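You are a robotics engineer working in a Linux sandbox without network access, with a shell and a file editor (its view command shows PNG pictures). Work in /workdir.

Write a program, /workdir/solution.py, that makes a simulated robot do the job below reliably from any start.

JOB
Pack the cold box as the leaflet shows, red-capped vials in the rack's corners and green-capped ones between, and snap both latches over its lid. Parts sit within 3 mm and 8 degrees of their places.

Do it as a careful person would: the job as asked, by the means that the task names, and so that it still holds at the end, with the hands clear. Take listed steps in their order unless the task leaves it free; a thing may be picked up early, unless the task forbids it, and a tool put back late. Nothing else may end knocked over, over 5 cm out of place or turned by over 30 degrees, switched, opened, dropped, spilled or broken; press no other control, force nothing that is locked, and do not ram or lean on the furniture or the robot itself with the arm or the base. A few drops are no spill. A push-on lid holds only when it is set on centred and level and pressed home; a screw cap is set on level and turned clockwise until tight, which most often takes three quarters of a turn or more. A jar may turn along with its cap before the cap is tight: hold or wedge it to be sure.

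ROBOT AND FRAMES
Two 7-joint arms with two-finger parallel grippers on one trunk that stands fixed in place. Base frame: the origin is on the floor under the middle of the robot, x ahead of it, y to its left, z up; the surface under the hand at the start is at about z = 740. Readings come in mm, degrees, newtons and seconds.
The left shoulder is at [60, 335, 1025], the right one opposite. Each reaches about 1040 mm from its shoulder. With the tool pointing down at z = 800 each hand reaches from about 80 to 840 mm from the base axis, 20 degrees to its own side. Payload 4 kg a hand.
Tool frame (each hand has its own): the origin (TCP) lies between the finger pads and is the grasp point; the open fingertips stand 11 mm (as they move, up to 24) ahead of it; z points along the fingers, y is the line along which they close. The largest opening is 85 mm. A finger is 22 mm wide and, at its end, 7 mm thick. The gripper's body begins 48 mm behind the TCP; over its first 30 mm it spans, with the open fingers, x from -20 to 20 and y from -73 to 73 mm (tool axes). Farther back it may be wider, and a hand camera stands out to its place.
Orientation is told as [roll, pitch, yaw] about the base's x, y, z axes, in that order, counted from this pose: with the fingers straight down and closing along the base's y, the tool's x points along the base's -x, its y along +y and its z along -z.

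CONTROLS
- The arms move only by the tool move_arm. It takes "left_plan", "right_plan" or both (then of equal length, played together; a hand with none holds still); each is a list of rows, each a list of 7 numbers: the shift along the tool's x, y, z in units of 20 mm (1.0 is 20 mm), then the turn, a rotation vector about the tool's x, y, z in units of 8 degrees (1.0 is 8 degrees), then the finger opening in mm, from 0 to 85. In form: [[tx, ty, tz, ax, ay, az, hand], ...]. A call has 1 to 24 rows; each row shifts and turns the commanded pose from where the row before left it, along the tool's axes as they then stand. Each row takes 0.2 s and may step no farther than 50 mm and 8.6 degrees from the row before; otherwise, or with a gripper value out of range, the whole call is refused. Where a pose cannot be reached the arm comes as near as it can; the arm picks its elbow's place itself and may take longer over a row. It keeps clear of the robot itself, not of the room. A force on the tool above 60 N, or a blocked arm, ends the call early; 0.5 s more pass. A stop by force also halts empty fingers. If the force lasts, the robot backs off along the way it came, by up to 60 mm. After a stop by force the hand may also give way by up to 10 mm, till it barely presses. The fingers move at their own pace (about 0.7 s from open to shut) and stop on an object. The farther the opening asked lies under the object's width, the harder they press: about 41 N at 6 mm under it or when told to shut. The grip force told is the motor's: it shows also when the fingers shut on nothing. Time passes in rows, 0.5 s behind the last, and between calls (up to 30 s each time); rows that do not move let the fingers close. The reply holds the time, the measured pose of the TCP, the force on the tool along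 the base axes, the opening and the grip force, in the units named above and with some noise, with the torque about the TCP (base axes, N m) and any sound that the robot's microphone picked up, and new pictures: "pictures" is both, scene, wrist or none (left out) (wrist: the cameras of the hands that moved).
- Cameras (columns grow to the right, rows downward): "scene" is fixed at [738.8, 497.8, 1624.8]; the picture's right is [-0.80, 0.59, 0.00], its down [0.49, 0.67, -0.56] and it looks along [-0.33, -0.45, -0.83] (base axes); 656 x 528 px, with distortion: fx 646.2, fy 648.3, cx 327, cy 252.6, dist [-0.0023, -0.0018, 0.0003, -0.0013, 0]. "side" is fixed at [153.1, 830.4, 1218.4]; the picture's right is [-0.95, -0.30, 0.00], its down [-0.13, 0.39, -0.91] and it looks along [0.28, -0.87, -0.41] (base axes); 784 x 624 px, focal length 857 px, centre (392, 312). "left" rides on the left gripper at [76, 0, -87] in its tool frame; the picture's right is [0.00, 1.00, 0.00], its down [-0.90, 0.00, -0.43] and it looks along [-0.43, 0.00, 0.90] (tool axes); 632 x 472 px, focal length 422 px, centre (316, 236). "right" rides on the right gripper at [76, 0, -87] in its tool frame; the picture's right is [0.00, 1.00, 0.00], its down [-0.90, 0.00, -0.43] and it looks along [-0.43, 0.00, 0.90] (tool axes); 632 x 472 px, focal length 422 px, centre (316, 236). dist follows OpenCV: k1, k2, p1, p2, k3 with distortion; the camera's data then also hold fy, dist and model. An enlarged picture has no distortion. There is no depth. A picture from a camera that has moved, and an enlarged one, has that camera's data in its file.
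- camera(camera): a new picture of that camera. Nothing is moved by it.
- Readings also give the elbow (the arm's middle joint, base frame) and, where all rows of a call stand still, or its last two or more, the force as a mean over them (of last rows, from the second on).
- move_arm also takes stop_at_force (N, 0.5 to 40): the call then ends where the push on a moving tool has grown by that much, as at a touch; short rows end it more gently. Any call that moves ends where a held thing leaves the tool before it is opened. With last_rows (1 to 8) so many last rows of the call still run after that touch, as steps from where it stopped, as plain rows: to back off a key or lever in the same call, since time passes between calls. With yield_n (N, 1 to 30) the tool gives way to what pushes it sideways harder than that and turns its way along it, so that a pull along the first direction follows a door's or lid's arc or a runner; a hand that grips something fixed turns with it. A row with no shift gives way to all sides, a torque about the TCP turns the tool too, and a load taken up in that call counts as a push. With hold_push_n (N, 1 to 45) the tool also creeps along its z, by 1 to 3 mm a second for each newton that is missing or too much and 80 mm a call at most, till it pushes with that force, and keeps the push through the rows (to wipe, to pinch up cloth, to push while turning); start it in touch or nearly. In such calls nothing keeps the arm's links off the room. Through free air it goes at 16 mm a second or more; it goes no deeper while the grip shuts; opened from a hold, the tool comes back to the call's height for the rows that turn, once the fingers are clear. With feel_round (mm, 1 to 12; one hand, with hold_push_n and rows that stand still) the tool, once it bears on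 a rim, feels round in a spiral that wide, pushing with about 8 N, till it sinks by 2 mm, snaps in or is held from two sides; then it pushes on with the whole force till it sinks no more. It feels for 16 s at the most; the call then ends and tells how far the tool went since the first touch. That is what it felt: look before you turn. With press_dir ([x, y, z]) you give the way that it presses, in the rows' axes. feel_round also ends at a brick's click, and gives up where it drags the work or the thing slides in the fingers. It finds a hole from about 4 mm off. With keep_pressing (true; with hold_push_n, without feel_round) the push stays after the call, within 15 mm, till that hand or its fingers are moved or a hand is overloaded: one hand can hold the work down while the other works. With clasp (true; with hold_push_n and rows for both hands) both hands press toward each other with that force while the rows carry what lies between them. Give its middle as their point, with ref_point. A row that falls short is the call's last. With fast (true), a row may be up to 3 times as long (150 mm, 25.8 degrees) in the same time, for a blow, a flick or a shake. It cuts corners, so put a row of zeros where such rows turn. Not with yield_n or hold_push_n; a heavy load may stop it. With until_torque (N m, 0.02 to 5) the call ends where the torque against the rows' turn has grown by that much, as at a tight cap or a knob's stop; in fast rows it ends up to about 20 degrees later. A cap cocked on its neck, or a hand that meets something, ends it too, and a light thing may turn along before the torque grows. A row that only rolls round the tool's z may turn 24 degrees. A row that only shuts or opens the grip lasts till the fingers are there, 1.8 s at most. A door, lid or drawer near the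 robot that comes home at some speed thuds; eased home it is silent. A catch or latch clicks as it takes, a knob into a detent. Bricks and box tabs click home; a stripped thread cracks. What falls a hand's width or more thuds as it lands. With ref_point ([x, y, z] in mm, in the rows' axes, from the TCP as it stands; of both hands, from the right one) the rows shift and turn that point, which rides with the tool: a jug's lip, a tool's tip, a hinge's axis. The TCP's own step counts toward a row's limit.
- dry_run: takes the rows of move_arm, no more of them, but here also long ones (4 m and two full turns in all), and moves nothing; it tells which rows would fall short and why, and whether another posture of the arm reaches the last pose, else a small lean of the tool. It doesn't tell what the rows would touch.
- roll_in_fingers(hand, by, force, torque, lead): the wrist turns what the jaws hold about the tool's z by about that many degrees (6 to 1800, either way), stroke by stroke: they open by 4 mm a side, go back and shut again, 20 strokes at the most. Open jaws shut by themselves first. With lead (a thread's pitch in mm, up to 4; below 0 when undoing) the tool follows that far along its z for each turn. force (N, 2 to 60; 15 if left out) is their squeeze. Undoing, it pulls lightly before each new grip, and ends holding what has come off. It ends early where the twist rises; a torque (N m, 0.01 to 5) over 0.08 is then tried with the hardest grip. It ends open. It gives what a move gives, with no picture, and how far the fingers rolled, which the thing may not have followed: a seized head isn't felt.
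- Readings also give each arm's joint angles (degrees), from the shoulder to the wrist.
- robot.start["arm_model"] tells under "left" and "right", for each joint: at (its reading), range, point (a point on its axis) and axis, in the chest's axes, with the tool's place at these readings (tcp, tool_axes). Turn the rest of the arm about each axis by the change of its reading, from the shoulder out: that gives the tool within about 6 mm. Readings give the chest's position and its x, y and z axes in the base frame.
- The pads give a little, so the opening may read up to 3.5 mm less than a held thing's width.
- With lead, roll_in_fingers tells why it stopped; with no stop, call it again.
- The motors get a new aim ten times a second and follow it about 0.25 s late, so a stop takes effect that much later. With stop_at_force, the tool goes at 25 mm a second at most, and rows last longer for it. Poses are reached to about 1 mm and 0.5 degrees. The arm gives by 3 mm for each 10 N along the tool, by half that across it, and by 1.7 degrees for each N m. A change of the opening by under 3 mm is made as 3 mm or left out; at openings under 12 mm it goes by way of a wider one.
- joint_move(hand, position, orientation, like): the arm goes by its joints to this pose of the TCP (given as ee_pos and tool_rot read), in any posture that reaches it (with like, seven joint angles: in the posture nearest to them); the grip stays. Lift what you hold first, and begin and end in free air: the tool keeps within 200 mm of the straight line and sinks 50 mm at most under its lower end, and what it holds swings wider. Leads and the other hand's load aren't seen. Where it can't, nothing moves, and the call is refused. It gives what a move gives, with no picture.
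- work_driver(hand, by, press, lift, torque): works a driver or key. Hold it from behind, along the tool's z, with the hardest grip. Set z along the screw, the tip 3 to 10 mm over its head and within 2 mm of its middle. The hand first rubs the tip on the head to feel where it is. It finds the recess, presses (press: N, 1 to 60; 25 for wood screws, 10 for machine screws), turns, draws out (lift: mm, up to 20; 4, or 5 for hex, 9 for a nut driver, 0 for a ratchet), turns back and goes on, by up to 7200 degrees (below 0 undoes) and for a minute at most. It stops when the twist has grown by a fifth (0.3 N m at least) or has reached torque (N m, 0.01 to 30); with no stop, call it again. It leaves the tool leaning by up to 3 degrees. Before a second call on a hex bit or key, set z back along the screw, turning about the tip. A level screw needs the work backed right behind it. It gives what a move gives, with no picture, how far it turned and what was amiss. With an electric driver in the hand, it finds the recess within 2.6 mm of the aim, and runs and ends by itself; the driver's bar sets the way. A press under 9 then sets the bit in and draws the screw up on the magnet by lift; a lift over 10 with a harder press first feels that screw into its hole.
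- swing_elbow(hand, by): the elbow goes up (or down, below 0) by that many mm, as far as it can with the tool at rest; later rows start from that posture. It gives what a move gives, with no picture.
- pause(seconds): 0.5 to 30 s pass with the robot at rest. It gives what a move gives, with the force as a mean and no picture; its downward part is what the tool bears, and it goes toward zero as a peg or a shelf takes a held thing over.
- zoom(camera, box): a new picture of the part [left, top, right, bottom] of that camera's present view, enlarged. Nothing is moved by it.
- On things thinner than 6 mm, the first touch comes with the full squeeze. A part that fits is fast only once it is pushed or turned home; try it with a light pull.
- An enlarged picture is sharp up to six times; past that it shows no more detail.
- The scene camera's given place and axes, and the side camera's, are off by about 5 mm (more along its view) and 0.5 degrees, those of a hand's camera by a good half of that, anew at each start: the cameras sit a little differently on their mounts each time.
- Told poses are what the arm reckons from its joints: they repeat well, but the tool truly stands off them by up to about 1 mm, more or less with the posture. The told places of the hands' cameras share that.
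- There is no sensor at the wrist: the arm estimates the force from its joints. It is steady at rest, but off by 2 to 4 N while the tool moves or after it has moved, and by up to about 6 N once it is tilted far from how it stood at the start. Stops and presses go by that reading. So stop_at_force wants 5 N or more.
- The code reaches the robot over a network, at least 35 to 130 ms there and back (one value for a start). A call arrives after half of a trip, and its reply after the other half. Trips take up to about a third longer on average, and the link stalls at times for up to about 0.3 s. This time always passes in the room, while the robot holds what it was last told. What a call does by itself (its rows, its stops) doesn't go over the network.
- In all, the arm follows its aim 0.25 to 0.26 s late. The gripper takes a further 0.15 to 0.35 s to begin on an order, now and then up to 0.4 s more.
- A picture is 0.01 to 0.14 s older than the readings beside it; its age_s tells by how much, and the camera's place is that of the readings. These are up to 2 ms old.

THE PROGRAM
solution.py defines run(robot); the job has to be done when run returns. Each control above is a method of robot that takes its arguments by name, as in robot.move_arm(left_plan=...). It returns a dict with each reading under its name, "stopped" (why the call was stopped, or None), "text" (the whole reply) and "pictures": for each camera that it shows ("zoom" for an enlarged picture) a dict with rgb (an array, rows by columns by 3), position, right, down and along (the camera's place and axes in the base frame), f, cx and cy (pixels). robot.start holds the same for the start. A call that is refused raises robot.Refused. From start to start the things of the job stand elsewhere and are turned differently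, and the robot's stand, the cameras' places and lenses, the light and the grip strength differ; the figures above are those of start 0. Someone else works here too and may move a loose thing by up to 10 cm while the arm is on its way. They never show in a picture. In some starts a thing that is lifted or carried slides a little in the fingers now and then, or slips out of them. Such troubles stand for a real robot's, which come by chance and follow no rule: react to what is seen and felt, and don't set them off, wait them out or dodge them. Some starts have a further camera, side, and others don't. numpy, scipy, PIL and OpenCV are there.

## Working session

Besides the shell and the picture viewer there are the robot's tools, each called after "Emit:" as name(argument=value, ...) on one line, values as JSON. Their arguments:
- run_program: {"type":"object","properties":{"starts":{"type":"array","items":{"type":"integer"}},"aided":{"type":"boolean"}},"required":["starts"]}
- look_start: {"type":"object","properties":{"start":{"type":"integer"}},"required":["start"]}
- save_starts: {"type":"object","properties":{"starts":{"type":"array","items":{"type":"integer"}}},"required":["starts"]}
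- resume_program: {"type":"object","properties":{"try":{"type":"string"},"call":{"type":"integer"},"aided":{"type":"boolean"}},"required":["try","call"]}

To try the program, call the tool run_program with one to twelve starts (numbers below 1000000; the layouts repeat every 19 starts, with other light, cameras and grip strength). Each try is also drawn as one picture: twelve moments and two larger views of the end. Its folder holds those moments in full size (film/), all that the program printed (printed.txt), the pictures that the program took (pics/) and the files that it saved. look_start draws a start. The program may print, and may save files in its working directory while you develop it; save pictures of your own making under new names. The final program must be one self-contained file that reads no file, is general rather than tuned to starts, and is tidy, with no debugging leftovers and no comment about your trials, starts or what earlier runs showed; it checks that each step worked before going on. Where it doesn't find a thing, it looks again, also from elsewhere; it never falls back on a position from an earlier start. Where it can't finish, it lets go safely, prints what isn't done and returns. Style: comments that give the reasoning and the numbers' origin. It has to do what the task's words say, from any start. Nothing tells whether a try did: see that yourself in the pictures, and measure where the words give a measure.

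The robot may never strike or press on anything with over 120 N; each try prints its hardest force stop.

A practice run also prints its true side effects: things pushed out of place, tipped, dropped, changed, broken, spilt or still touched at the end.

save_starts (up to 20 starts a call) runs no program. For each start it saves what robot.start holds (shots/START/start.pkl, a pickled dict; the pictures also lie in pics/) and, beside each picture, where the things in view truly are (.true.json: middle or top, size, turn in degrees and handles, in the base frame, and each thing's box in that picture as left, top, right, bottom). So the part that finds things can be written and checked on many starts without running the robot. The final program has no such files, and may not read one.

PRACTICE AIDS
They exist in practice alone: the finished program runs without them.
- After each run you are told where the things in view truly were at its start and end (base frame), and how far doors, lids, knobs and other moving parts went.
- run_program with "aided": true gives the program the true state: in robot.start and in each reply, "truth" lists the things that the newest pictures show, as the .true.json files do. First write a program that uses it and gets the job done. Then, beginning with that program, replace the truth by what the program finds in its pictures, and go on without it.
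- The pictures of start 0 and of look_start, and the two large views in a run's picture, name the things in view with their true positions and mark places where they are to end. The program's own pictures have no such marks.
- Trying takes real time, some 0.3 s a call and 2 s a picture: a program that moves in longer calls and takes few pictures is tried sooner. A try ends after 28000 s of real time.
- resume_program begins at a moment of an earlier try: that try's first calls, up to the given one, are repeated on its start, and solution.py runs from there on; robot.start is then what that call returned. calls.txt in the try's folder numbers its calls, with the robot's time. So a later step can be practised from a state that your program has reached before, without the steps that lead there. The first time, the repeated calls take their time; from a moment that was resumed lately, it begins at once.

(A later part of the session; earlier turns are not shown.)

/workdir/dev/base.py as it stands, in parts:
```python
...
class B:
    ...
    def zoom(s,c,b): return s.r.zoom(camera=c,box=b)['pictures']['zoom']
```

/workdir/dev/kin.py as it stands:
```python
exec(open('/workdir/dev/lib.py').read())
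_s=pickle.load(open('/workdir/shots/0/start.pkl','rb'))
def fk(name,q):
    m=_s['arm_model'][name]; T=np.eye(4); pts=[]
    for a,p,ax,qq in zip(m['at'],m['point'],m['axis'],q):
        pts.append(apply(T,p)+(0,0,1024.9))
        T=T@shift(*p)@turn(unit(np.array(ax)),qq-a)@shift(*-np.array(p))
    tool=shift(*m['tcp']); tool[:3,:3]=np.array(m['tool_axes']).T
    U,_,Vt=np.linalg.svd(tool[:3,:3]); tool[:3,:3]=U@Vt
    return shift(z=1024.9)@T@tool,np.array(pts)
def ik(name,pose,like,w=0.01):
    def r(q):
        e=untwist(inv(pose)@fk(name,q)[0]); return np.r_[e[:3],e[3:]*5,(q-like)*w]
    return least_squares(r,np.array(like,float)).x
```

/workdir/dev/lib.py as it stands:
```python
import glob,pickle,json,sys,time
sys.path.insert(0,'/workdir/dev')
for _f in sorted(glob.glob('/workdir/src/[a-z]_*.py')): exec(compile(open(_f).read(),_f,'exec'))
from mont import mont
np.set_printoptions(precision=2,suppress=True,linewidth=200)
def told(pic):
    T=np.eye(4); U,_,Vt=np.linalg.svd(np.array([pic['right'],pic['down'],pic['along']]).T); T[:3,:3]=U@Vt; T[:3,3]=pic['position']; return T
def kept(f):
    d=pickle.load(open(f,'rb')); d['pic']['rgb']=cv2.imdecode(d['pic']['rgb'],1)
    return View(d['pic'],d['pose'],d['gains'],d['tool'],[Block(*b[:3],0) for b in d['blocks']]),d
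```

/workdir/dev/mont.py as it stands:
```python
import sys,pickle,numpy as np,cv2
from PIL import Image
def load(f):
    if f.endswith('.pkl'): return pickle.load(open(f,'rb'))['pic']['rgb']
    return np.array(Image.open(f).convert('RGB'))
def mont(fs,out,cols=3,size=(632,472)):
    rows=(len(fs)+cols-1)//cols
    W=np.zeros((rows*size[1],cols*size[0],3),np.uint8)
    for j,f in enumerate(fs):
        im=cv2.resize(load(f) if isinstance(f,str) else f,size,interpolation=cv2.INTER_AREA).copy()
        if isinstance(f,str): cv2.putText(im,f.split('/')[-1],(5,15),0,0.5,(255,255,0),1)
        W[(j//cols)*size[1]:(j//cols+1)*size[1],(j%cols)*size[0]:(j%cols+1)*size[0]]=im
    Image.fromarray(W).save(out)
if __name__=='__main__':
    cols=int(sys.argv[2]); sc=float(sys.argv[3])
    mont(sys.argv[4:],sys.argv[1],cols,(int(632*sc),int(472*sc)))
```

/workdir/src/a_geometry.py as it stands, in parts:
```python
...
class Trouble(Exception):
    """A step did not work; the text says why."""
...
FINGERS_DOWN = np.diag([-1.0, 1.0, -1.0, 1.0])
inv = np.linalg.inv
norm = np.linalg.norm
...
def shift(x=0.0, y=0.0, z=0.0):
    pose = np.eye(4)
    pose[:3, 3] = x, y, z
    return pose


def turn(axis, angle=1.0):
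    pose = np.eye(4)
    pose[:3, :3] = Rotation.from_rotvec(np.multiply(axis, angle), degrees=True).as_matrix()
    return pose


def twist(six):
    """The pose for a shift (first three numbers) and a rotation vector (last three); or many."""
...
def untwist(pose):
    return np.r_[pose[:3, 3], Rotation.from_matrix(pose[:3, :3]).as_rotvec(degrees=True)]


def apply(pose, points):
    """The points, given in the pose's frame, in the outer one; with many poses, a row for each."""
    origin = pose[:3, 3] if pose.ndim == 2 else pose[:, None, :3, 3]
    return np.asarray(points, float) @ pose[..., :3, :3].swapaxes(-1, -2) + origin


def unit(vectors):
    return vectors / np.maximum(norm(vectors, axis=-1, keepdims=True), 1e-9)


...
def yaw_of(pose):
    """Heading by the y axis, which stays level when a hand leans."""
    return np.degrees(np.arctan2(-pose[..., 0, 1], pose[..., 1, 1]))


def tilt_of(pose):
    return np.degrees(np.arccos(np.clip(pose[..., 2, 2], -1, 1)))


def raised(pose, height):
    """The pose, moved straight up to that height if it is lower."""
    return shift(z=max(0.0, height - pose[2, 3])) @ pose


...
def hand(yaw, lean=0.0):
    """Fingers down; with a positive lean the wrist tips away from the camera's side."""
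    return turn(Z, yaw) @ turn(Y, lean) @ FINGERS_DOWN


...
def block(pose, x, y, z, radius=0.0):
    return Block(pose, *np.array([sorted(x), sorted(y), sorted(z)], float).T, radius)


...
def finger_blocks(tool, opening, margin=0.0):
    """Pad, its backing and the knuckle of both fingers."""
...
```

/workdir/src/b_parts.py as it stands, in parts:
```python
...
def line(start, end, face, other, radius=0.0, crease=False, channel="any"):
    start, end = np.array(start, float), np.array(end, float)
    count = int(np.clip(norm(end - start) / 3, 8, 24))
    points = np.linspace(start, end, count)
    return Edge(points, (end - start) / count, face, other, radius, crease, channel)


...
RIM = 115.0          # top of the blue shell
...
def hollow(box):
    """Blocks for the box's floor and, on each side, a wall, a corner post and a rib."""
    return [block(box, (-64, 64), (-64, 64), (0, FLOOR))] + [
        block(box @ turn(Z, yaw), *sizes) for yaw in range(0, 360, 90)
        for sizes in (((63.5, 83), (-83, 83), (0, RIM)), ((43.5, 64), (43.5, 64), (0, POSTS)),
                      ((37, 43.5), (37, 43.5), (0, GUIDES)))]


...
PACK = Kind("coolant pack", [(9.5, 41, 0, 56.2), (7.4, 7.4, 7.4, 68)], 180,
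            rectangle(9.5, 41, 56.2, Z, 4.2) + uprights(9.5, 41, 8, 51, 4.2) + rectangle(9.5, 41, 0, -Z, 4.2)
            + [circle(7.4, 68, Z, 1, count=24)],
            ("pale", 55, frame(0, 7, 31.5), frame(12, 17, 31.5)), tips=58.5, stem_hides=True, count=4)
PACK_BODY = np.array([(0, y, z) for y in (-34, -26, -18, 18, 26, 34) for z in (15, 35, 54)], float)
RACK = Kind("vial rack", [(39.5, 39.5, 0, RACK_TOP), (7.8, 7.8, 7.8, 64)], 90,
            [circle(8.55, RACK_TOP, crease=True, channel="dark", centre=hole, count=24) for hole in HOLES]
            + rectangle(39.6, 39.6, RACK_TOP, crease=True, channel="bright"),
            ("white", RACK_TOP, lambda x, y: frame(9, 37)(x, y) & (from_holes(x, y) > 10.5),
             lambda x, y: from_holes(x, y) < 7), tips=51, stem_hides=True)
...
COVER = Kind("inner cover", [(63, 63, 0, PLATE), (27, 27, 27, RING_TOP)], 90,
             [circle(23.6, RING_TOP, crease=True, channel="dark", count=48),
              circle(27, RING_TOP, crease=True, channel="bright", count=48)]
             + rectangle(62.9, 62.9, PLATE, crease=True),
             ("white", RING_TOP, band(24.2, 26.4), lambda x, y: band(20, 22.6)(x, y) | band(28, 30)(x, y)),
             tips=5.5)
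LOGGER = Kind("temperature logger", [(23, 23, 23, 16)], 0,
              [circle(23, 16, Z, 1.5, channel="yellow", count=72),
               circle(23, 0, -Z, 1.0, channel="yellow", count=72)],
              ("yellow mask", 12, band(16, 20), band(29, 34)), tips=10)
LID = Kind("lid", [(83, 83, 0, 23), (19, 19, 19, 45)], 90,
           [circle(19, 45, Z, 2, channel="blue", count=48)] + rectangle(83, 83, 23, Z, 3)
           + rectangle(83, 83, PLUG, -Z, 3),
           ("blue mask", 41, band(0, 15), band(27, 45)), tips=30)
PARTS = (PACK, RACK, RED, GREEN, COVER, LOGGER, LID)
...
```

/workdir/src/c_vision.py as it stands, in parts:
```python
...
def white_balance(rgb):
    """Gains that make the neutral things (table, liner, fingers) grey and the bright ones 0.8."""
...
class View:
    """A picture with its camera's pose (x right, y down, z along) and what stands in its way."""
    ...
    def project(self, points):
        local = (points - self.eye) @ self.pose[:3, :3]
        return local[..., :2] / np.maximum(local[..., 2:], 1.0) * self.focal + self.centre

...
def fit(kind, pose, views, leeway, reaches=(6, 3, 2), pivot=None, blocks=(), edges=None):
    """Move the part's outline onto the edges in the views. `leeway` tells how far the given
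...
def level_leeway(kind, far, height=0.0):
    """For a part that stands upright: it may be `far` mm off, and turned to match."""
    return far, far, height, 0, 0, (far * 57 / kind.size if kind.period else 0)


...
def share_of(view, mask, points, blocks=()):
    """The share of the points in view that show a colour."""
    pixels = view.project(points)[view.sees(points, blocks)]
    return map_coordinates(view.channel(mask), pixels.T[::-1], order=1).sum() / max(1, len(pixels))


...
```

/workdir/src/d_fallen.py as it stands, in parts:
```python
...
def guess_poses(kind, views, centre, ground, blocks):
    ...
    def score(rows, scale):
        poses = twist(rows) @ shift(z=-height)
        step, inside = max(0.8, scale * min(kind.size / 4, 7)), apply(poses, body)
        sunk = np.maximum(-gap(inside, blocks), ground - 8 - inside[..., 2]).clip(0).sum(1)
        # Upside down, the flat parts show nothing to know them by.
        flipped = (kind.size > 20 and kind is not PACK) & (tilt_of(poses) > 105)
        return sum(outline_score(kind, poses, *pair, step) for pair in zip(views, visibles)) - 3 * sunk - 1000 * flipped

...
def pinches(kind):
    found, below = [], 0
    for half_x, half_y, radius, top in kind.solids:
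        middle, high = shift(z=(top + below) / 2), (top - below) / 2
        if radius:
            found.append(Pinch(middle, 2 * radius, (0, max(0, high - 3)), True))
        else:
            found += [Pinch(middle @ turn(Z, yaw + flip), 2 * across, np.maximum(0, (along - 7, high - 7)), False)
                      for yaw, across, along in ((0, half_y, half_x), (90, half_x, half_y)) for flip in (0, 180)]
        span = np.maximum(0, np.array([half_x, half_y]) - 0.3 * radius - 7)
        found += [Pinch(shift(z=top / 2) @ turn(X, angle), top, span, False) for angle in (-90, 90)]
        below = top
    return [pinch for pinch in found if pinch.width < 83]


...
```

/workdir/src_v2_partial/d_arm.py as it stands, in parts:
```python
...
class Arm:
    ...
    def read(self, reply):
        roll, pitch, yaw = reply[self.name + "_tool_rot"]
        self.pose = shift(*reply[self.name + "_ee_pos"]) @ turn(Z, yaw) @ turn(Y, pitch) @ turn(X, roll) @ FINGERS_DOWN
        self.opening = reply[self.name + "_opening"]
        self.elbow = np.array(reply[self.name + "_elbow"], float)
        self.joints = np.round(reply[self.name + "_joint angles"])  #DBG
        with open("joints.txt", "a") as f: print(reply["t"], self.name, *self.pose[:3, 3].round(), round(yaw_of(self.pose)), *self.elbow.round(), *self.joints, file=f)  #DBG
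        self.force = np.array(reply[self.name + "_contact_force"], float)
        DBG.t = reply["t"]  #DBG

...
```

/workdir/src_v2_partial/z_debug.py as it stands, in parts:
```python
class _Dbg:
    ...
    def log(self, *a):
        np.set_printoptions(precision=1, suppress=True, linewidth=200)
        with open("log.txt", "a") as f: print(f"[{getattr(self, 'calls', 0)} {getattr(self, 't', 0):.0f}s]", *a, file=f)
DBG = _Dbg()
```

```bash
cd /workdir && python3 - <<'EOF'
p='/workdir/src/d_fallen.py'; s=open(p).read()
s=s.replace('''        flipped = (kind.size > 20 and kind is not PACK) & (tilt_of(poses) > 105)''','''        flipped = (kind in (RACK, COVER, LOGGER, LID)) & (tilt_of(poses) > 105)''')
s=s.replace("if pinch.width < 83]","if 10 < pinch.width < 83]")
open(p,'w').write(s)
EOF
cat > src/e_arm.py <<'EOF'

# ---------------------------------------------------------------- one arm

# The hand camera's nominal place in the tool frame: 25.5 degrees off the fingers' direction.
NOMINAL_MOUNT = shift(76, 0, -87) @ turn(Y, -25.5) @ turn(Z, 90)


def pose_to_see(point, yaw, lean, distance):
    """The hand's pose that shows the point in the free part of the picture, above the fingers."""
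    tool = hand(yaw, lean)
    ray = tool[:3, :3] @ (-0.3, 0, 0.954)
    return shift(*(point - distance * ray - apply(tool, NOMINAL_MOUNT[:3, 3]))) @ tool


class Arm:
    def __init__(self, robot, name):
        self.robot, self.name = robot, name
        self.side = 1 if name == "left" else -1
        self.shoulder = np.array([60, 335 * self.side, 1025.0])
        self.mount = NOMINAL_MOUNT
        self.gains = white_balance(robot.start["pictures"][name]["rgb"])
        self.box = None         # the box's pose as this arm reckons it; the arms differ by a mm or two
        self.order = 85.0       # the opening last asked for
        self.holding = None     # the kind of part in the fingers,
        self.held = None        # its pose in the tool frame,
        self.width = None       # its width between them,
        self.berth = None       # and a pose in which it can be put down
        self.heard = []
        self.read(robot.start)

    @property
    def load(self):
        """The pose of the part in the fingers."""
        return self.pose @ self.held

    def read(self, reply):
        angles = Rotation.from_euler("xyz", reply[self.name + "_tool_rot"], degrees=True)
        self.pose = twist(np.r_[reply[self.name + "_ee_pos"], angles.as_rotvec(degrees=True)]) @ FINGERS_DOWN
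        self.opening = reply[self.name + "_opening"]
        self.elbow = np.array(reply[self.name + "_elbow"], float)
        self.joints = np.round(reply[self.name + "_joint angles"])  #DBG
        with open("joints.txt", "a") as f: print(reply["t"], self.name, *self.pose[:3, 3].round(), round(yaw_of(self.pose)), *self.elbow.round(), *self.joints, file=f)  #DBG
        self.force = np.array(reply[self.name + "_contact_force"], float)  #DBG
        DBG.t = reply["t"]  #DBG

    # ------------------------------------------------------------ where it can go

    def to_wrist(self, pose):
        """From the shoulder to the wrist, which lies 310 mm behind the TCP."""
        return pose[..., :3, 3] - 310 * pose[..., :3, 2] - self.shoulder

    def heading(self, pose):
        wrist = self.to_wrist(pose)
        return np.degrees(np.arctan2(wrist[..., 1], wrist[..., 0]))

    def yaw(self, pose):
        """The pose's yaw, counted without passing the last joint's stop. With the elbow up,
        that stop is where the camera's side faces the shoulder."""
        return self.heading(pose) + (yaw_of(pose) - self.heading(pose)) % 360

    def reaches(self, pose):
        """By the arm's model the wrist can be 243 to 735 mm from the shoulder."""
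        return (abs(norm(self.to_wrist(pose), axis=-1) - 490) < 235) & (abs(self.yaw(pose) - self.heading(pose) - 180) < 160)

    def between(self, start, goal, step):
        """Poses a row apart: a straight line, turning the way the wrist can go."""
        yaws = self.yaw(start), self.yaw(goal)
        first, last = (turn(Z, -yaw) @ shift(*-pose[:3, 3]) @ pose for yaw, pose in zip(yaws, (start, goal)))
        lean, way = untwist(inv(first) @ last)[3:], goal[:3, 3] - start[:3, 3]
        count = max(1, math.ceil(norm(way) / step), math.ceil((abs(yaws[1] - yaws[0]) + norm(lean)) / 8.2))
        return [shift(*(start[:3, 3] + way * t)) @ turn(Z, yaws[0] + (yaws[1] - yaws[0]) * t) @ first @ turn(lean, t)
                for t in np.arange(1, count + 1) / count]

    def rows(self, poses):
        steps = [untwist(inv(a) @ b) for a, b in zip([self.pose] + poses, poses)]
        return [[*map(float, step / (20, 20, 20, 8, 8, 8)), float(self.order)] for step in steps]

    def can_go(self, *goals):
        """Ask the robot whether its joints allow this way. Each leg gets its share of the 24 rows."""
        poses, share = [], 24 // len(goals)
        for start, goal in zip((self.pose, *goals), goals):
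            leg = self.between(start, goal, 100)
            poses += leg[::-math.ceil(len(leg) / share)][::-1]
        try:
            DBG.calls += 1  #DBG
            DBG.log("dry", self.robot.dry_run(**{self.name + "_plan": self.rows(poses)})["text"][:150])  #DBG
            return "every row is in reach" in self.robot.dry_run(**{self.name + "_plan": self.rows(poses)})["text"]
        except self.robot.Refused:
            return False

    # ------------------------------------------------------------ moving

    def send(self, rows, **options):
        reply = self.robot.move_arm(**{self.name + "_plan": rows}, **options)
        DBG.calls += 1  #DBG
        self.read(reply)
        if reply["stopped"] or "sound" in reply["text"] or "heard" in reply["text"]: DBG.log("STOP", str(reply["stopped"])[:100], [l for l in reply["text"].split("\n") if "sound" in l or "heard" in l], self.pose[:3, 3], self.force, self.opening)  #DBG
        self.heard += [line for line in reply["text"].split("\n") if line.startswith("heard")]
        if self.holding and self.opening < self.width - 5:
            kind, self.holding = self.holding, None
            raise Trouble(f"the {kind.name} left the fingers")
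        return reply

    def move(self, *goals, step=40.0, touch=None):
        """Go through the poses. With `touch` (N) a contact ends it; gives whether it got there."""
        poses = []
        for goal in goals:
            # The arm follows 0.25 s late; a row's rest keeps it from cutting a corner.
            poses += poses[-1:] + self.between(poses[-1] if poses else self.pose, goal, step)
        options = {"stop_at_force": touch} if touch else {}
        for first in range(0, len(poses), 24):
            stopped = self.send(self.rows(poses[first:first + 24]), **options)["stopped"]
            if stopped and self.holding:
                self.rest(3)    # if the part has left, the fingers need this long to show it
            if stopped and touch:
                return False
            if stopped:
                raise Trouble(f"the {self.name} arm was stopped: {stopped}")
        if not touch and not self.is_at(goals[-1]):
            self.rest()
            if not self.is_at(goals[-1]):
                DBG.log("SHORT", untwist(inv(self.pose) @ goals[-1]), goals[-1][:3, 3], self.joints)  #DBG
                raise Trouble(f"the {self.name} arm fell short of its aim")
        return True

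    def is_at(self, goal):
        error = untwist(inv(self.pose) @ goal)
        return norm(error[:3]) < 8 and norm(error[3:]) < 4

    def rest(self, rows=1):
        self.send(self.rows([self.pose] * rows))

    def grip(self, opening):
        self.order = opening
        self.rest()

    def close_on(self, kind, width):
        """Shut the fingers; gives whether they stop at the part's width. If not, they open again."""
        opening = self.order
        self.grip(0)
        DBG.log("closed", self.opening, width, self.force)  #DBG
        if abs(self.opening - width) < 4:
            self.holding, self.width = kind, width
        else:
            self.grip(opening)
        return self.holding is not None

    def travel(self, goal, clear):
        """Go to the goal, crossing over with the TCP no lower than `clear`."""
        goals = [raised(self.pose, clear), raised(goal, clear), goal]
        self.move(*[pose for pose, before in zip(goals, [self.pose] + goals) if pose is goal or norm(pose - before) > 0.01],
                  step=30 if self.holding else 45)
        # The elbow drifts as the hand turns; far to the side it could meet the room.
        if abs((self.elbow - self.shoulder) @ unit(np.cross(Z, self.to_wrist(self.pose)))) > 70:
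            self.read(self.robot.swing_elbow(hand=self.name, by=200))
            DBG.calls += 1; DBG.log("elbow", self.name, round((self.elbow - self.shoulder) @ unit(np.cross(Z, self.to_wrist(self.pose)))), self.joints)  #DBG

    def swing_to(self, goal, joints):
        """Go by the joints, into the posture nearest to these angles."""
        angles = Rotation.from_matrix((goal @ FINGERS_DOWN)[:3, :3]).as_euler("xyz", degrees=True)
        self.read(self.robot.joint_move(hand=self.name, position=goal[:3, 3].tolist(), orientation=angles.tolist(), like=joints))
        DBG.calls += 1; DBG.log("swung", self.name, self.joints, self.elbow)  #DBG
        if not self.is_at(goal):
            raise Trouble(f"the {self.name} arm did not get into its posture")

    def go_home(self):
        """Up, and into the posture with the elbow on top, which all the other moves start from."""
        self.move(raised(self.pose, 1050))
        self.swing_to(shift(470, 335 * self.side, 1130) @ hand(90 * self.side), [0, 15, 0, 75, 0, 90, 90])

    def settle(self, goal, point, tolerance=0.3):
        """Bring a point of the tool frame to where it would be at the goal. The joints stick
        and jump by about 0.5 mm, but the reading shows it, so correct until it is near enough."""
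        for attempt in range(10):
            miss = apply(goal, point) - apply(self.pose, point)
            askew = norm(untwist(inv(self.pose) @ goal)[3:]) > 0.45 + 0.03 * attempt
            if norm(miss[:2]) < tolerance + 0.02 * attempt and abs(miss[2]) < 0.8 and not askew:
                break
            self.move(goal if askew else shift(*(0.8 * miss)) @ self.pose)
        DBG.log("settled", attempt, miss, untwist(inv(self.pose) @ goal)[3:])  #DBG

    def feel_down(self):
        """The part in the fingers bears on an edge: feel round for the way in, and press it down lightly."""
        before = self.pose  #DBG
        reply = \
        self.send(self.rows([self.pose] * 2), hold_push_n=8, feel_round=3, press_dir=(-self.pose[2, :3]).tolist())
        DBG.log("felt", self.pose[:3, 3] - before[:3, 3], self.force, [l for l in reply["text"].split("\n") if not l.startswith(("left_", "right_", "chest", "t:"))])  #DBG

    # ------------------------------------------------------------ its camera

    def view_of(self, picture):
        return View(picture, self.pose @ self.mount, self.gains, self.pose, finger_blocks(self.pose, self.opening, 1.5))

    def look(self):
        """A picture after a row's rest, so that it agrees with the reading."""
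        return self.view_of(self.send(self.rows([self.pose]), pictures="wrist")["pictures"][self.name])

    def look_closer(self, view, points):
        """An enlarged picture of the points, from where the view was taken."""
        pixels, size = view.project(points), np.array(view.rgb.shape[1::-1])
        half = np.clip(np.max((pixels.max(0) - pixels.min(0)) / 2 / size), 0.085, 0.5) * size
        middle = np.clip((pixels.max(0) + pixels.min(0)) / 2, half, size - half)
        corners = [int(v) for v in np.r_[middle - half, middle + half]]
        DBG.calls += 1  #DBG
        return self.view_of(self.robot.zoom(camera=self.name, box=corners)["pictures"]["zoom"])
EOF
python3 - <<'EOF'
p='/workdir/src/e_arm.py'; s=open(p).read()
s=s.replace('''        reply = \\
''','''        reply = \\
'''.replace(' \\\n',' \\\n'))
s=s.replace('''        reply = \\
        self.send(self.rows([self.pose] * 2), hold_push_n''','''        self.send(self.rows([self.pose] * 2), hold_push_n''')
s=s.replace('''self.force, [l for l in reply["text"].split("\\n") if not l''','''self.force, [l for l in DBG.text.split("\\n") if not l''')
s=s.replace('''        DBG.t = reply["t"]  #DBG''','''        DBG.t = reply["t"]; DBG.text = reply.get("text", "")  #DBG''')
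open(p,'w').write(s)
p='/workdir/src/z_debug.py'; s=open(p).read()
s=s.replace("    n = 0\n","    n = 0\n    calls = 0\n",1)
open(p,'w').write(s)
EOF
cat > dev/t_kin.py <<'EOF'
exec(open('/workdir/dev/kin.py').read())
like=[0,38,22,100,-68,92,128]
for name,side in (('right',-1),('left',1)):
  for roll in (12,-12,0):
    print(name,'roll',roll)
    for bx,by,yaw in ((430,30,0),(430,-120,5),(530,85,-5),(625,10,5),(625,-120,-5),(430,85,-5),(430,85,5)):
        out=[]
        for o,up in ((152,230),(152,41),(105,41),(91,127)):
            pose=shift(bx,by,748)@turn(Z,yaw)@shift(0,side*o,up)@hand(90*side,65)@turn(Z,roll)@shift(-11,0,-24.5)
            q=ik(name,pose,np.array(like if side<0 else [0,38,-22,100,68,92,52],float) if up==230 else q)
            T,p=fk(name,q); out+=[q.round().astype(int)[[0,2,4,5,6]], round((p[3][1]-by)*side),'|']
        print('  ',bx,by,*out)
EOF
OMP_NUM_THREADS=1 python3 dev/t_kin.py; grep -h -B3 "latch \[" runs/015_start9/log.txt | cut -c1-150; tail -22 runs/015_start9/joints.txt
```

```text
right roll 12
   430 30 [  0  22 -69  86 143] 364 | [ -3  17 -79  80 169] 383 | [  2  14 -85  77 168] 351 | [  5  15 -82  78 157] 339 |
   430 -120 [-16  24 -54 103 145] 293 | [-18  20 -59  90 162] 334 | [-14  19 -63  86 163] 307 | [-12  20 -61  89 156] 282 |
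   530 85 [  8  19 -80  81 132] 387 | [  5  16 -90  79 156] 387 | [ 10  13 -95  75 155] 358 | [ 12  14 -92  74 145] 353 |
   625 10 [ -3  18 -72  99 116] 361 | [ -3  17 -75  91 131] 369 | [  1  16 -77  88 131] 341 | [  3  16 -76  89 125] 329 |
   625 -120 [-14  22 -70 102 124] 294 | [-15  20 -74  93 139] 317 | [-11  19 -76  90 140] 289 | [ -9  20 -75  92 133] 270 |
   430 85 [  8  21 -79  78 144] 392 | [  5  16 -93  79 175] 390 | [  10   13 -100   77  173] 354 | [ 13  14 -96  74 160] 352 |
   430 85 [  7  19 -72  84 138] 391 | [  4  15 -81  79 162] 392 | [  9  12 -87  76 162] 362 | [ 12  13 -84  76 151] 357 |
right roll -12
   430 30 [ -1  19 -68  85 166] 371 | [ -4  15 -79  78 191] 392 | [  1  12 -85  76 191] 361 | [  3  13 -81  76 180] 348 |
   430 -120 [-18  20 -53 101 167] 304 | [-20  17 -58  88 184] 346 | [-16  15 -62  84 185] 320 | [-14  16 -60  87 177] 295 |
   530 85 [  7  18 -79  80 156] 392 | [  4  15 -90  78 180] 393 | [  9  12 -94  74 178] 364 | [ 11  13 -91  73 168] 358 |
   625 10 [ -4  16 -71  98 139] 367 | [ -4  15 -74  90 154] 375 | [  0  14 -76  87 154] 347 | [  2  14 -75  88 148] 335 |
   625 -120 [-15  20 -69 100 147] 301 | [-16  18 -72  92 162] 325 | [-12  17 -75  88 162] 296 | [-10  17 -73  90 156] 278 |
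   430 85 [  7  19 -79  78 167] 396 | [  4  15 -93  78 198] 395 | [  10   12 -100   76  196] 359 | [ 12  13 -96  73 184] 357 |
   430 85 [  5  16 -71  83 161] 398 | [  3  13 -80  77 185] 401 | [  8  10 -86  74 185] 371 | [ 10  11 -83  75 174] 365 |
right roll 0
   430 30 [ -1  20 -68  86 154] 368 | [ -3  16 -79  79 180] 388 | [  2  13 -85  77 180] 356 | [  4  14 -82  77 169] 343 |
   430 -120 [-17  22 -53 102 156] 299 | [-19  19 -59  89 173] 340 | [-15  17 -62  85 174] 314 | [-13  18 -60  88 167] 289 |
   530 85 [  7  19 -79  80 144] 389 | [  5  15 -90  78 168] 390 | [  9  13 -95  75 166] 361 | [ 12  14 -91  74 156] 355 |
   625 10 [ -3  17 -72  98 127] 364 | [ -4  16 -74  91 142] 372 | [  0  15 -76  87 142] 344 | [  2  15 -75  89 136] 332 |
   625 -120 [-14  21 -70 101 135] 298 | [-15  19 -73  93 151] 321 | [-11  18 -75  89 151] 292 | [ -9  19 -74  91 145] 274 |
   430 85 [  7  20 -79  78 155] 394 | [  4  16 -93  79 186] 392 | [  10   12 -100   77  185] 357 | [ 13  13 -96  74 172] 354 |
   430 85 [  6  17 -71  84 149] 395 | [  4  14 -81  78 174] 396 | [  8  11 -86  75 173] 366 | [ 11  12 -83  75 163] 361 |
left roll 12
   430 30 [-66 -98  30  52  72] 687 | [-67 -80  45  47  84] 683 | [-61 -78  48  38  79] 667 | [-59 -85  42  37  72] 666 |
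   430 -120 [129  82  63  26  28] 765 | [128 106  92  21  31] 765 | [136 101 107  27  16] 722 | [140  90 102  30   6] 710 |
   530 85 [-55 -90  18  72  92] 591 | [-55 -80  28  66 104] 592 | [-52 -79  29  60 101] 580 | [-51 -84  25  59  94] 581 |
   625 10 [-48 -92  26  56  79] 637 | [-48 -83  35  51  92] 635 | [-43 -82  35  45  89] 614 | [-42 -86  32  45  82] 612 |
   625 -120 [-28 -89  22  61  84] 654 | [-27 -83  28  55  97] 652 | [-23 -82  29  51  95] 625 | [-23 -84  26  51  88] 622 |
   430 85 [-67 -95  22  66  86] 633 | [-67 -80  35  60  97] 631 | [-63 -79  37  52  93] 621 | [-62 -85  32  52  86] 622 |
   430 85 [-76 -99  28  55  74] 654 | [-77 -79  45  50  86] 649 | [-71 -77  48  41  81] 640 | [-69 -86  42  40  73] 642 |
left roll -12
   430 30 [-67 -92  20  49  57] 684 | [-66 -73  36  41  69] 687 | [-60 -72  37  33  65] 669 | [-59 -80  31  32  58] 664 |
   430 -120 [-49 -88  38  15  29] 755 | [-43 -61  52   0  42] 744 | [-33 -57  47  -9  42] 686 | [-33 -66  40  -6  35] 675 |
   530 85 [-55 -82   9  71  75] 586 | [-54 -72  19  64  87] 592 | [-51 -72  19  56  84] 580 | [-51 -76  15  57  78] 577 |
   625 10 [-49 -86  17  54  62] 635 | [-48 -77  26  47  74] 637 | [-43 -76  26  42  71] 615 | [-42 -80  23  42  65] 611 |
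   625 -120 [-28 -83  15  59  65] 654 | [-28 -77  21  53  77] 654 | [-23 -77  21  48  75] 626 | [-23 -79  19  49  68] 622 |
   430 85 [-68 -87  12  63  71] 626 | [-66 -72  26  56  82] 633 | [-62 -71  27  48  79] 622 | [-62 -78  21  48  73] 619 |
   430 85 [-77 -93  19  51  60] 648 | [-76 -73  35  44  71] 654 | [-70 -71  37  35  67] 643 | [-69 -79  30  34  60] 640 |
left roll 0
   430 30 [-67 -95  25  50  64] 686 | [-67 -76  41  44  76] 686 | [-61 -75  43  35  72] 669 | [-59 -82  37  35  65] 666 |
   430 -120 [-49 -90  44  17  35] 758 | [-43 -61  58   1  48] 745 | [-33 -57  53  -9  48] 684 | [-33 -66  46  -6  41] 674 |
   530 85 [-55 -86  14  71  83] 590 | [-54 -76  24  65  95] 592 | [-52 -76  24  58  92] 581 | [-51 -80  20  58  86] 580 |
   625 10 [-48 -89  22  55  70] 637 | [-48 -80  30  49  82] 637 | [-43 -79  31  43  80] 615 | [-42 -83  28  44  73] 612 |
   625 -120 [-28 -86  19  60  74] 654 | [-28 -80  25  54  87] 653 | [-23 -80  25  50  85] 626 | [-23 -82  23  50  78] 623 |
   430 85 [-67 -91  17  64  78] 631 | [-67 -76  31  58  89] 633 | [-63 -75  32  50  86] 622 | [-62 -82  27  50  79] 621 |
   430 85 [-77 -96  24  53  66] 652 | [-77 -76  40  47  78] 652 | [-71 -74  43  38  73] 642 | [-69 -83  37  37  66] 642 |
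[409 643s] placed [ 0.4 -0.5  0.1  0.   0.   0.1] [0.94, 95.0, 0.09]
[413 649s] lid [-0.1  0.2 -0.3  0.   0.   0. ] [0.94, 114.0, 0.25]
[415 662s] STOP None ['heard: click'] [ 481.5 -190.1  875.1] [ 1.4 -1.6 -0.8] 0.0
[415 662s] latch [  0.4 -91.  126.8] [ 1.4 -1.6 -0.8] ['heard: click']
[422 675s] lid [ 0.1 -0.5 -0.7  0.   0.   0.1] [0.92, 111.0, 0.26]
[424 688s] STOP None ['heard: click'] [478.6  45.  873.9] [4.1 0.4 0.4] 0.0
[424 688s] latch [  0.4  90.5 126.1] [4.1 0.4 0.4] ['heard: click']
639.6 right 480.0 -73.0 912.0 -90 244.0 -202.0 1381.0 36.0 32.0 7.0 89.0 -4.0 60.0 62.0
640.8 right 480.0 -73.0 911.0 -90 244.0 -202.0 1381.0 36.0 32.0 7.0 89.0 -4.0 60.0 62.0
642.0 right 480.0 -73.0 942.0 -90 234.0 -210.0 1389.0 36.0 30.0 7.0 86.0 -3.0 64.0 62.0
642.8 right 480.0 -73.0 942.0 -90 234.0 -209.0 1388.0 36.0 30.0 7.0 86.0 -3.0 64.0 62.0
644.9 right 481.0 -254.0 933.0 -89 226.0 -329.0 1412.0 2.0 23.0 4.0 102.0 -20.0 58.0 103.0
646.7 right 482.0 -262.0 924.0 -90 265.0 -409.0 1383.0 -20.0 32.0 -3.0 103.0 -41.0 65.0 131.0
648.5 right 482.0 -264.0 914.0 -89 320.0 -502.0 1307.0 -32.0 48.0 -9.0 100.0 -50.0 78.0 148.0
649.3 right 482.0 -264.0 914.0 -89 320.0 -502.0 1308.0 -32.0 48.0 -9.0 100.0 -50.0 78.0 148.0
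657.0 right 480.0 -203.0 789.0 -89 388.0 -511.0 1217.0 -28.0 63.0 -12.0 103.0 -57.0 63.0 160.0
662.1 right 482.0 -190.0 875.0 -89 349.0 -483.0 1289.0 -27.0 51.0 -13.0 106.0 -57.0 66.0 152.0
664.3 right 481.0 -253.0 898.0 -89 328.0 -503.0 1299.0 -32.0 49.0 -10.0 102.0 -51.0 75.0 149.0
665.1 right 482.0 -253.0 897.0 -89 328.0 -504.0 1299.0 -32.0 50.0 -10.0 102.0 -51.0 75.0 150.0
668.4 right 409.0 -403.0 1060.0 -90 107.0 -345.0 1443.0 -12.0 7.0 0.0 97.0 -0.0 76.0 102.0
670.4 left 476.0 110.0 933.0 90 224.0 258.0 1406.0 25.0 25.0 10.0 99.0 -23.0 54.0 86.0
672.2 left 478.0 117.0 925.0 91 261.0 329.0 1394.0 2.0 29.0 -0.0 109.0 -52.0 54.0 123.0
674.0 left 478.0 120.0 914.0 91 340.0 417.0 1327.0 -16.0 44.0 -9.0 112.0 -68.0 66.0 152.0
674.8 left 478.0 120.0 914.0 91 340.0 417.0 1327.0 -16.0 44.0 -9.0 112.0 -68.0 66.0 152.0
682.5 left 478.0 58.0 788.0 91 425.0 404.0 1221.0 -11.0 62.0 -13.0 110.0 -80.0 55.0 169.0
687.6 left 479.0 45.0 874.0 91 376.0 385.0 1297.0 -9.0 50.0 -14.0 113.0 -78.0 56.0 159.0
689.9 left 476.0 109.0 898.0 91 350.0 417.0 1317.0 -16.0 46.0 -10.0 113.0 -70.0 63.0 155.0
690.6 left 476.0 109.0 898.0 91 350.0 417.0 1317.0 -16.0 46.0 -10.0 113.0 -70.0 63.0 155.0
693.9 left 410.0 256.0 1061.0 91 114.0 324.0 1442.0 12.0 7.0 1.0 96.0 -0.0 77.0 78.0
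```

```bash
cd /workdir && sed -i 's/for roll in (12,-12,0):/for roll in (-15*side,):/; s/like if side<0 else \[0,38,-22,100,68,92,52\]/like/' dev/t_kin.py && OMP_NUM_THREADS=1 python3 dev/t_kin.py
cat > dev/t_placed.py <<'EOF'
exec(open('/workdir/dev/lib.py').read())
import collections
K={k.name:k for k in PARTS}
res=collections.defaultdict(list)
def walls(box): return [block(box @ turn(Z, yaw), (63.5, 83), (-83, 83), (0, RIM)) for yaw in range(0, 360, 90)]
for r in sorted(glob.glob('runs/01[45]_*')):
    fs=sorted(glob.glob(r+'/v*_placed.pkl')); later=sorted(glob.glob(r+'/v*_hover.pkl')+glob.glob(r+'/v*_latch.pkl'))
    last=pickle.load(open(later[-1],'rb'))['packed']
    for f in fs:
        v,d=kept(f); box=d['box']; packed=d['packed']
        # the kind just placed = kind of previous hover
        h=[g for g in later if g<f][-1]; kind=K[pickle.load(open(h,'rb'))['kind']]
        i=len(packed[kind.name])
        if len(last[kind.name])<=i: continue
        for name,bl in (('walls',walls(box)),('hollow',hollow(box))):
            blocks=bl+[b for n,ps in packed.items() for p in ps for b in K[n].blocks(box@p)]
            for tag,j in (('pos',i),('neg',i+1)):
                if len(last[kind.name])<=j: continue
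                seat=box@last[kind.name][j]
                fo=fit(kind,seat,[v],level_leeway(kind,1,2),(5,3,2),blocks=blocks)
                e=untwist(inv(seat)@fo.pose)
                res[kind.name,name,tag].append((fo.quality,fo.seen,norm(e[:2]),abs(e[2]),share_of(v,'icy',apply(fo.pose,PACK_BODY),blocks) if kind is PACK else 0))
for k,v in sorted(res.items()):
    a=np.array(v); print(k,len(a),'min',a.min(0),'med',np.median(a,0),'max',a.max(0))
EOF
OMP_NUM_THREADS=1 python3 dev/t_placed.py
```

```text
right roll 15
   430 30 [  1  22 -69  86 140] 363 | [ -3  17 -79  80 166] 382 | [  2  15 -85  78 165] 350 | [  5  16 -82  78 154] 337 |
   430 -120 [-16  25 -54 103 142] 292 | [-18  21 -59  90 159] 332 | [-14  19 -63  86 160] 305 | [-11  21 -61  90 153] 280 |
   530 85 [  8  20 -80  81 130] 387 | [  5  16 -90  79 153] 387 | [ 10  14 -95  76 152] 357 | [ 12  15 -92  74 142] 352 |
   625 10 [ -2  19 -72  99 113] 361 | [ -3  17 -75  91 128] 368 | [  1  16 -77  88 128] 340 | [  3  17 -76  89 122] 328 |
   625 -120 [-14  23 -70 102 121] 293 | [-15  21 -74  94 137] 317 | [-11  19 -76  90 137] 288 | [ -9  20 -75  92 130] 269 |
   430 85 [  8  21 -79  78 141] 392 | [  5  16 -93  80 172] 389 | [  11   13 -100   77  170] 353 | [ 13  14 -96  74 158] 351 |
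   430 85 [  7  19 -72  85 135] 390 | [  5  15 -81  79 159] 391 | [  9  12 -87  76 159] 361 | [ 12  13 -84  76 148] 356 |
left roll -15
   430 30 [ -7  24 -62  92 142] 334 | [-10  19 -72  83 165] 369 | [ -5  17 -77  80 165] 338 | [ -2  18 -74  81 155] 318 |
   430 -120 [ 13  19 -84  75 140] 410 | [ 10  15 -99  79 171] 390 | [  16   12 -105   77  168] 356 | [  18   13 -102   72  156] 360 |
   530 85 [-10  22 -63 104 129] 307 | [-12  20 -67  94 144] 330 | [ -7  18 -70  90 145] 301 | [ -5  19 -68  93 139] 284 |
   625 10 [ -3  21 -75  92 120] 341 | [ -4  18 -81  85 138] 356 | [  0  16 -84  82 137] 328 | [  2  17 -82  83 130] 314 |
   625 -120 [  7  17 -76  90 110] 413 | [  6  14 -80  83 126] 412 | [ 10  13 -83  80 124] 385 | [ 12  14 -81  81 118] 378 |
   430 85 [-12  24 -56 100 141] 307 | [-14  20 -63  88 160] 344 | [-10  18 -67  84 160] 316 | [ -8  19 -64  87 152] 294 |
   430 85 [-14  27 -59  94 146] 309 | [-18  21 -69  84 169] 364 | [-13  19 -74  81 169] 333 | [-10  21 -71  83 159] 304 |
('coolant pack', 'hollow', 'neg') 57 min [0. 0. 0. 0. 0.] med [0. 0. 0. 0. 0.] max [ 0.18 12.    0.9   1.82  0.13]
('coolant pack', 'hollow', 'pos') 76 min [ 0.56 20.    0.14  0.    0.  ] med [ 0.9  28.    0.47  0.32  0.  ] max [ 1.   78.    1.4   2.61  1.  ]
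('coolant pack', 'walls', 'neg') 57 min [0. 0. 0. 0. 0.] med [0. 0. 0. 0. 0.] max [ 0.18 12.    1.37  1.82  0.22]
('coolant pack', 'walls', 'pos') 76 min [ 0.45 20.    0.14  0.    0.  ] med [ 0.9  28.    0.46  0.32  0.  ] max [ 1.  80.   1.4  2.6  1. ]
('green-capped vial', 'hollow', 'neg') 52 min [0. 0. 0. 0. 0.] med [0. 0. 0. 0. 0.] max [0. 0. 0. 0. 0.]
('green-capped vial', 'hollow', 'pos') 70 min [ 0.5  18.    0.09  0.01  0.  ] med [ 0.88 25.5   0.57  1.12  0.  ] max [ 1.   36.    1.13  2.47  0.  ]
('green-capped vial', 'walls', 'neg') 52 min [0. 0. 0. 0. 0.] med [0. 0. 0. 0. 0.] max [0. 0. 0. 0. 0.]
('green-capped vial', 'walls', 'pos') 70 min [ 0.5  18.    0.09  0.01  0.  ] med [ 0.88 25.5   0.57  1.12  0.  ] max [ 1.   36.    1.13  2.47  0.  ]
('inner cover', 'hollow', 'pos') 16 min [  0.87 112.     0.13   0.     0.  ] med [  0.95 147.5    0.44   0.18   0.  ] max [  0.99 157.     0.85   0.62   0.  ]
('inner cover', 'walls', 'pos') 16 min [  0.87 112.     0.13   0.     0.  ] med [  0.95 147.5    0.44   0.18   0.  ] max [  0.99 157.     0.85   0.62   0.  ]
('lid', 'hollow', 'pos') 15 min [ 0.91 83.    0.11  0.01  0.  ] med [ 0.98 94.    0.42  0.14  0.  ] max [  1.   101.     0.7    0.67   0.  ]
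('lid', 'walls', 'pos') 15 min [ 0.91 83.    0.11  0.01  0.  ] med [ 0.98 94.    0.42  0.14  0.  ] max [  1.   101.     0.7    0.67   0.  ]
('red-capped vial', 'hollow', 'neg') 55 min [0. 0. 0. 0. 0.] med [0. 0. 0. 0. 0.] max [0.06 2.   0.74 1.32 0.  ]
('red-capped vial', 'hollow', 'pos') 74 min [ 0.56 20.    0.19  0.03  0.  ] med [ 1.   35.    0.69  1.45  0.  ] max [ 1.   36.    1.15  2.47  0.  ]
('red-capped vial', 'walls', 'neg') 55 min [0. 0. 0. 0. 0.] med [0. 0. 0. 0. 0.] max [0.06 2.   0.74 1.32 0.  ]
('red-capped vial', 'walls', 'pos') 74 min [ 0.56 20.    0.19  0.03  0.  ] med [ 1.   35.    0.69  1.45  0.  ] max [ 1.   36.    1.15  2.47  0.  ]
('temperature logger', 'hollow', 'pos') 16 min [ 1.   42.    0.14  0.    0.  ] med [ 1.   43.    0.66  0.06  0.  ] max [ 1.   43.    1.18  0.48  0.  ]
('temperature logger', 'walls', 'pos') 16 min [ 1.   42.    0.14  0.    0.  ] med [ 1.   43.    0.66  0.06  0.  ] max [ 1.   43.    1.18  0.48  0.  ]
('vial rack', 'hollow', 'pos') 19 min [  0.8  199.     0.04   0.01   0.  ] med [  0.87 218.     0.52   0.14   0.  ] max [  0.98 235.     1.14   0.64   0.  ]
('vial rack', 'walls', 'pos') 19 min [  0.8  202.     0.04   0.     0.  ] med [  0.87 224.     0.52   0.12   0.  ] max [  0.98 237.     1.12   0.61   0.  ]
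```

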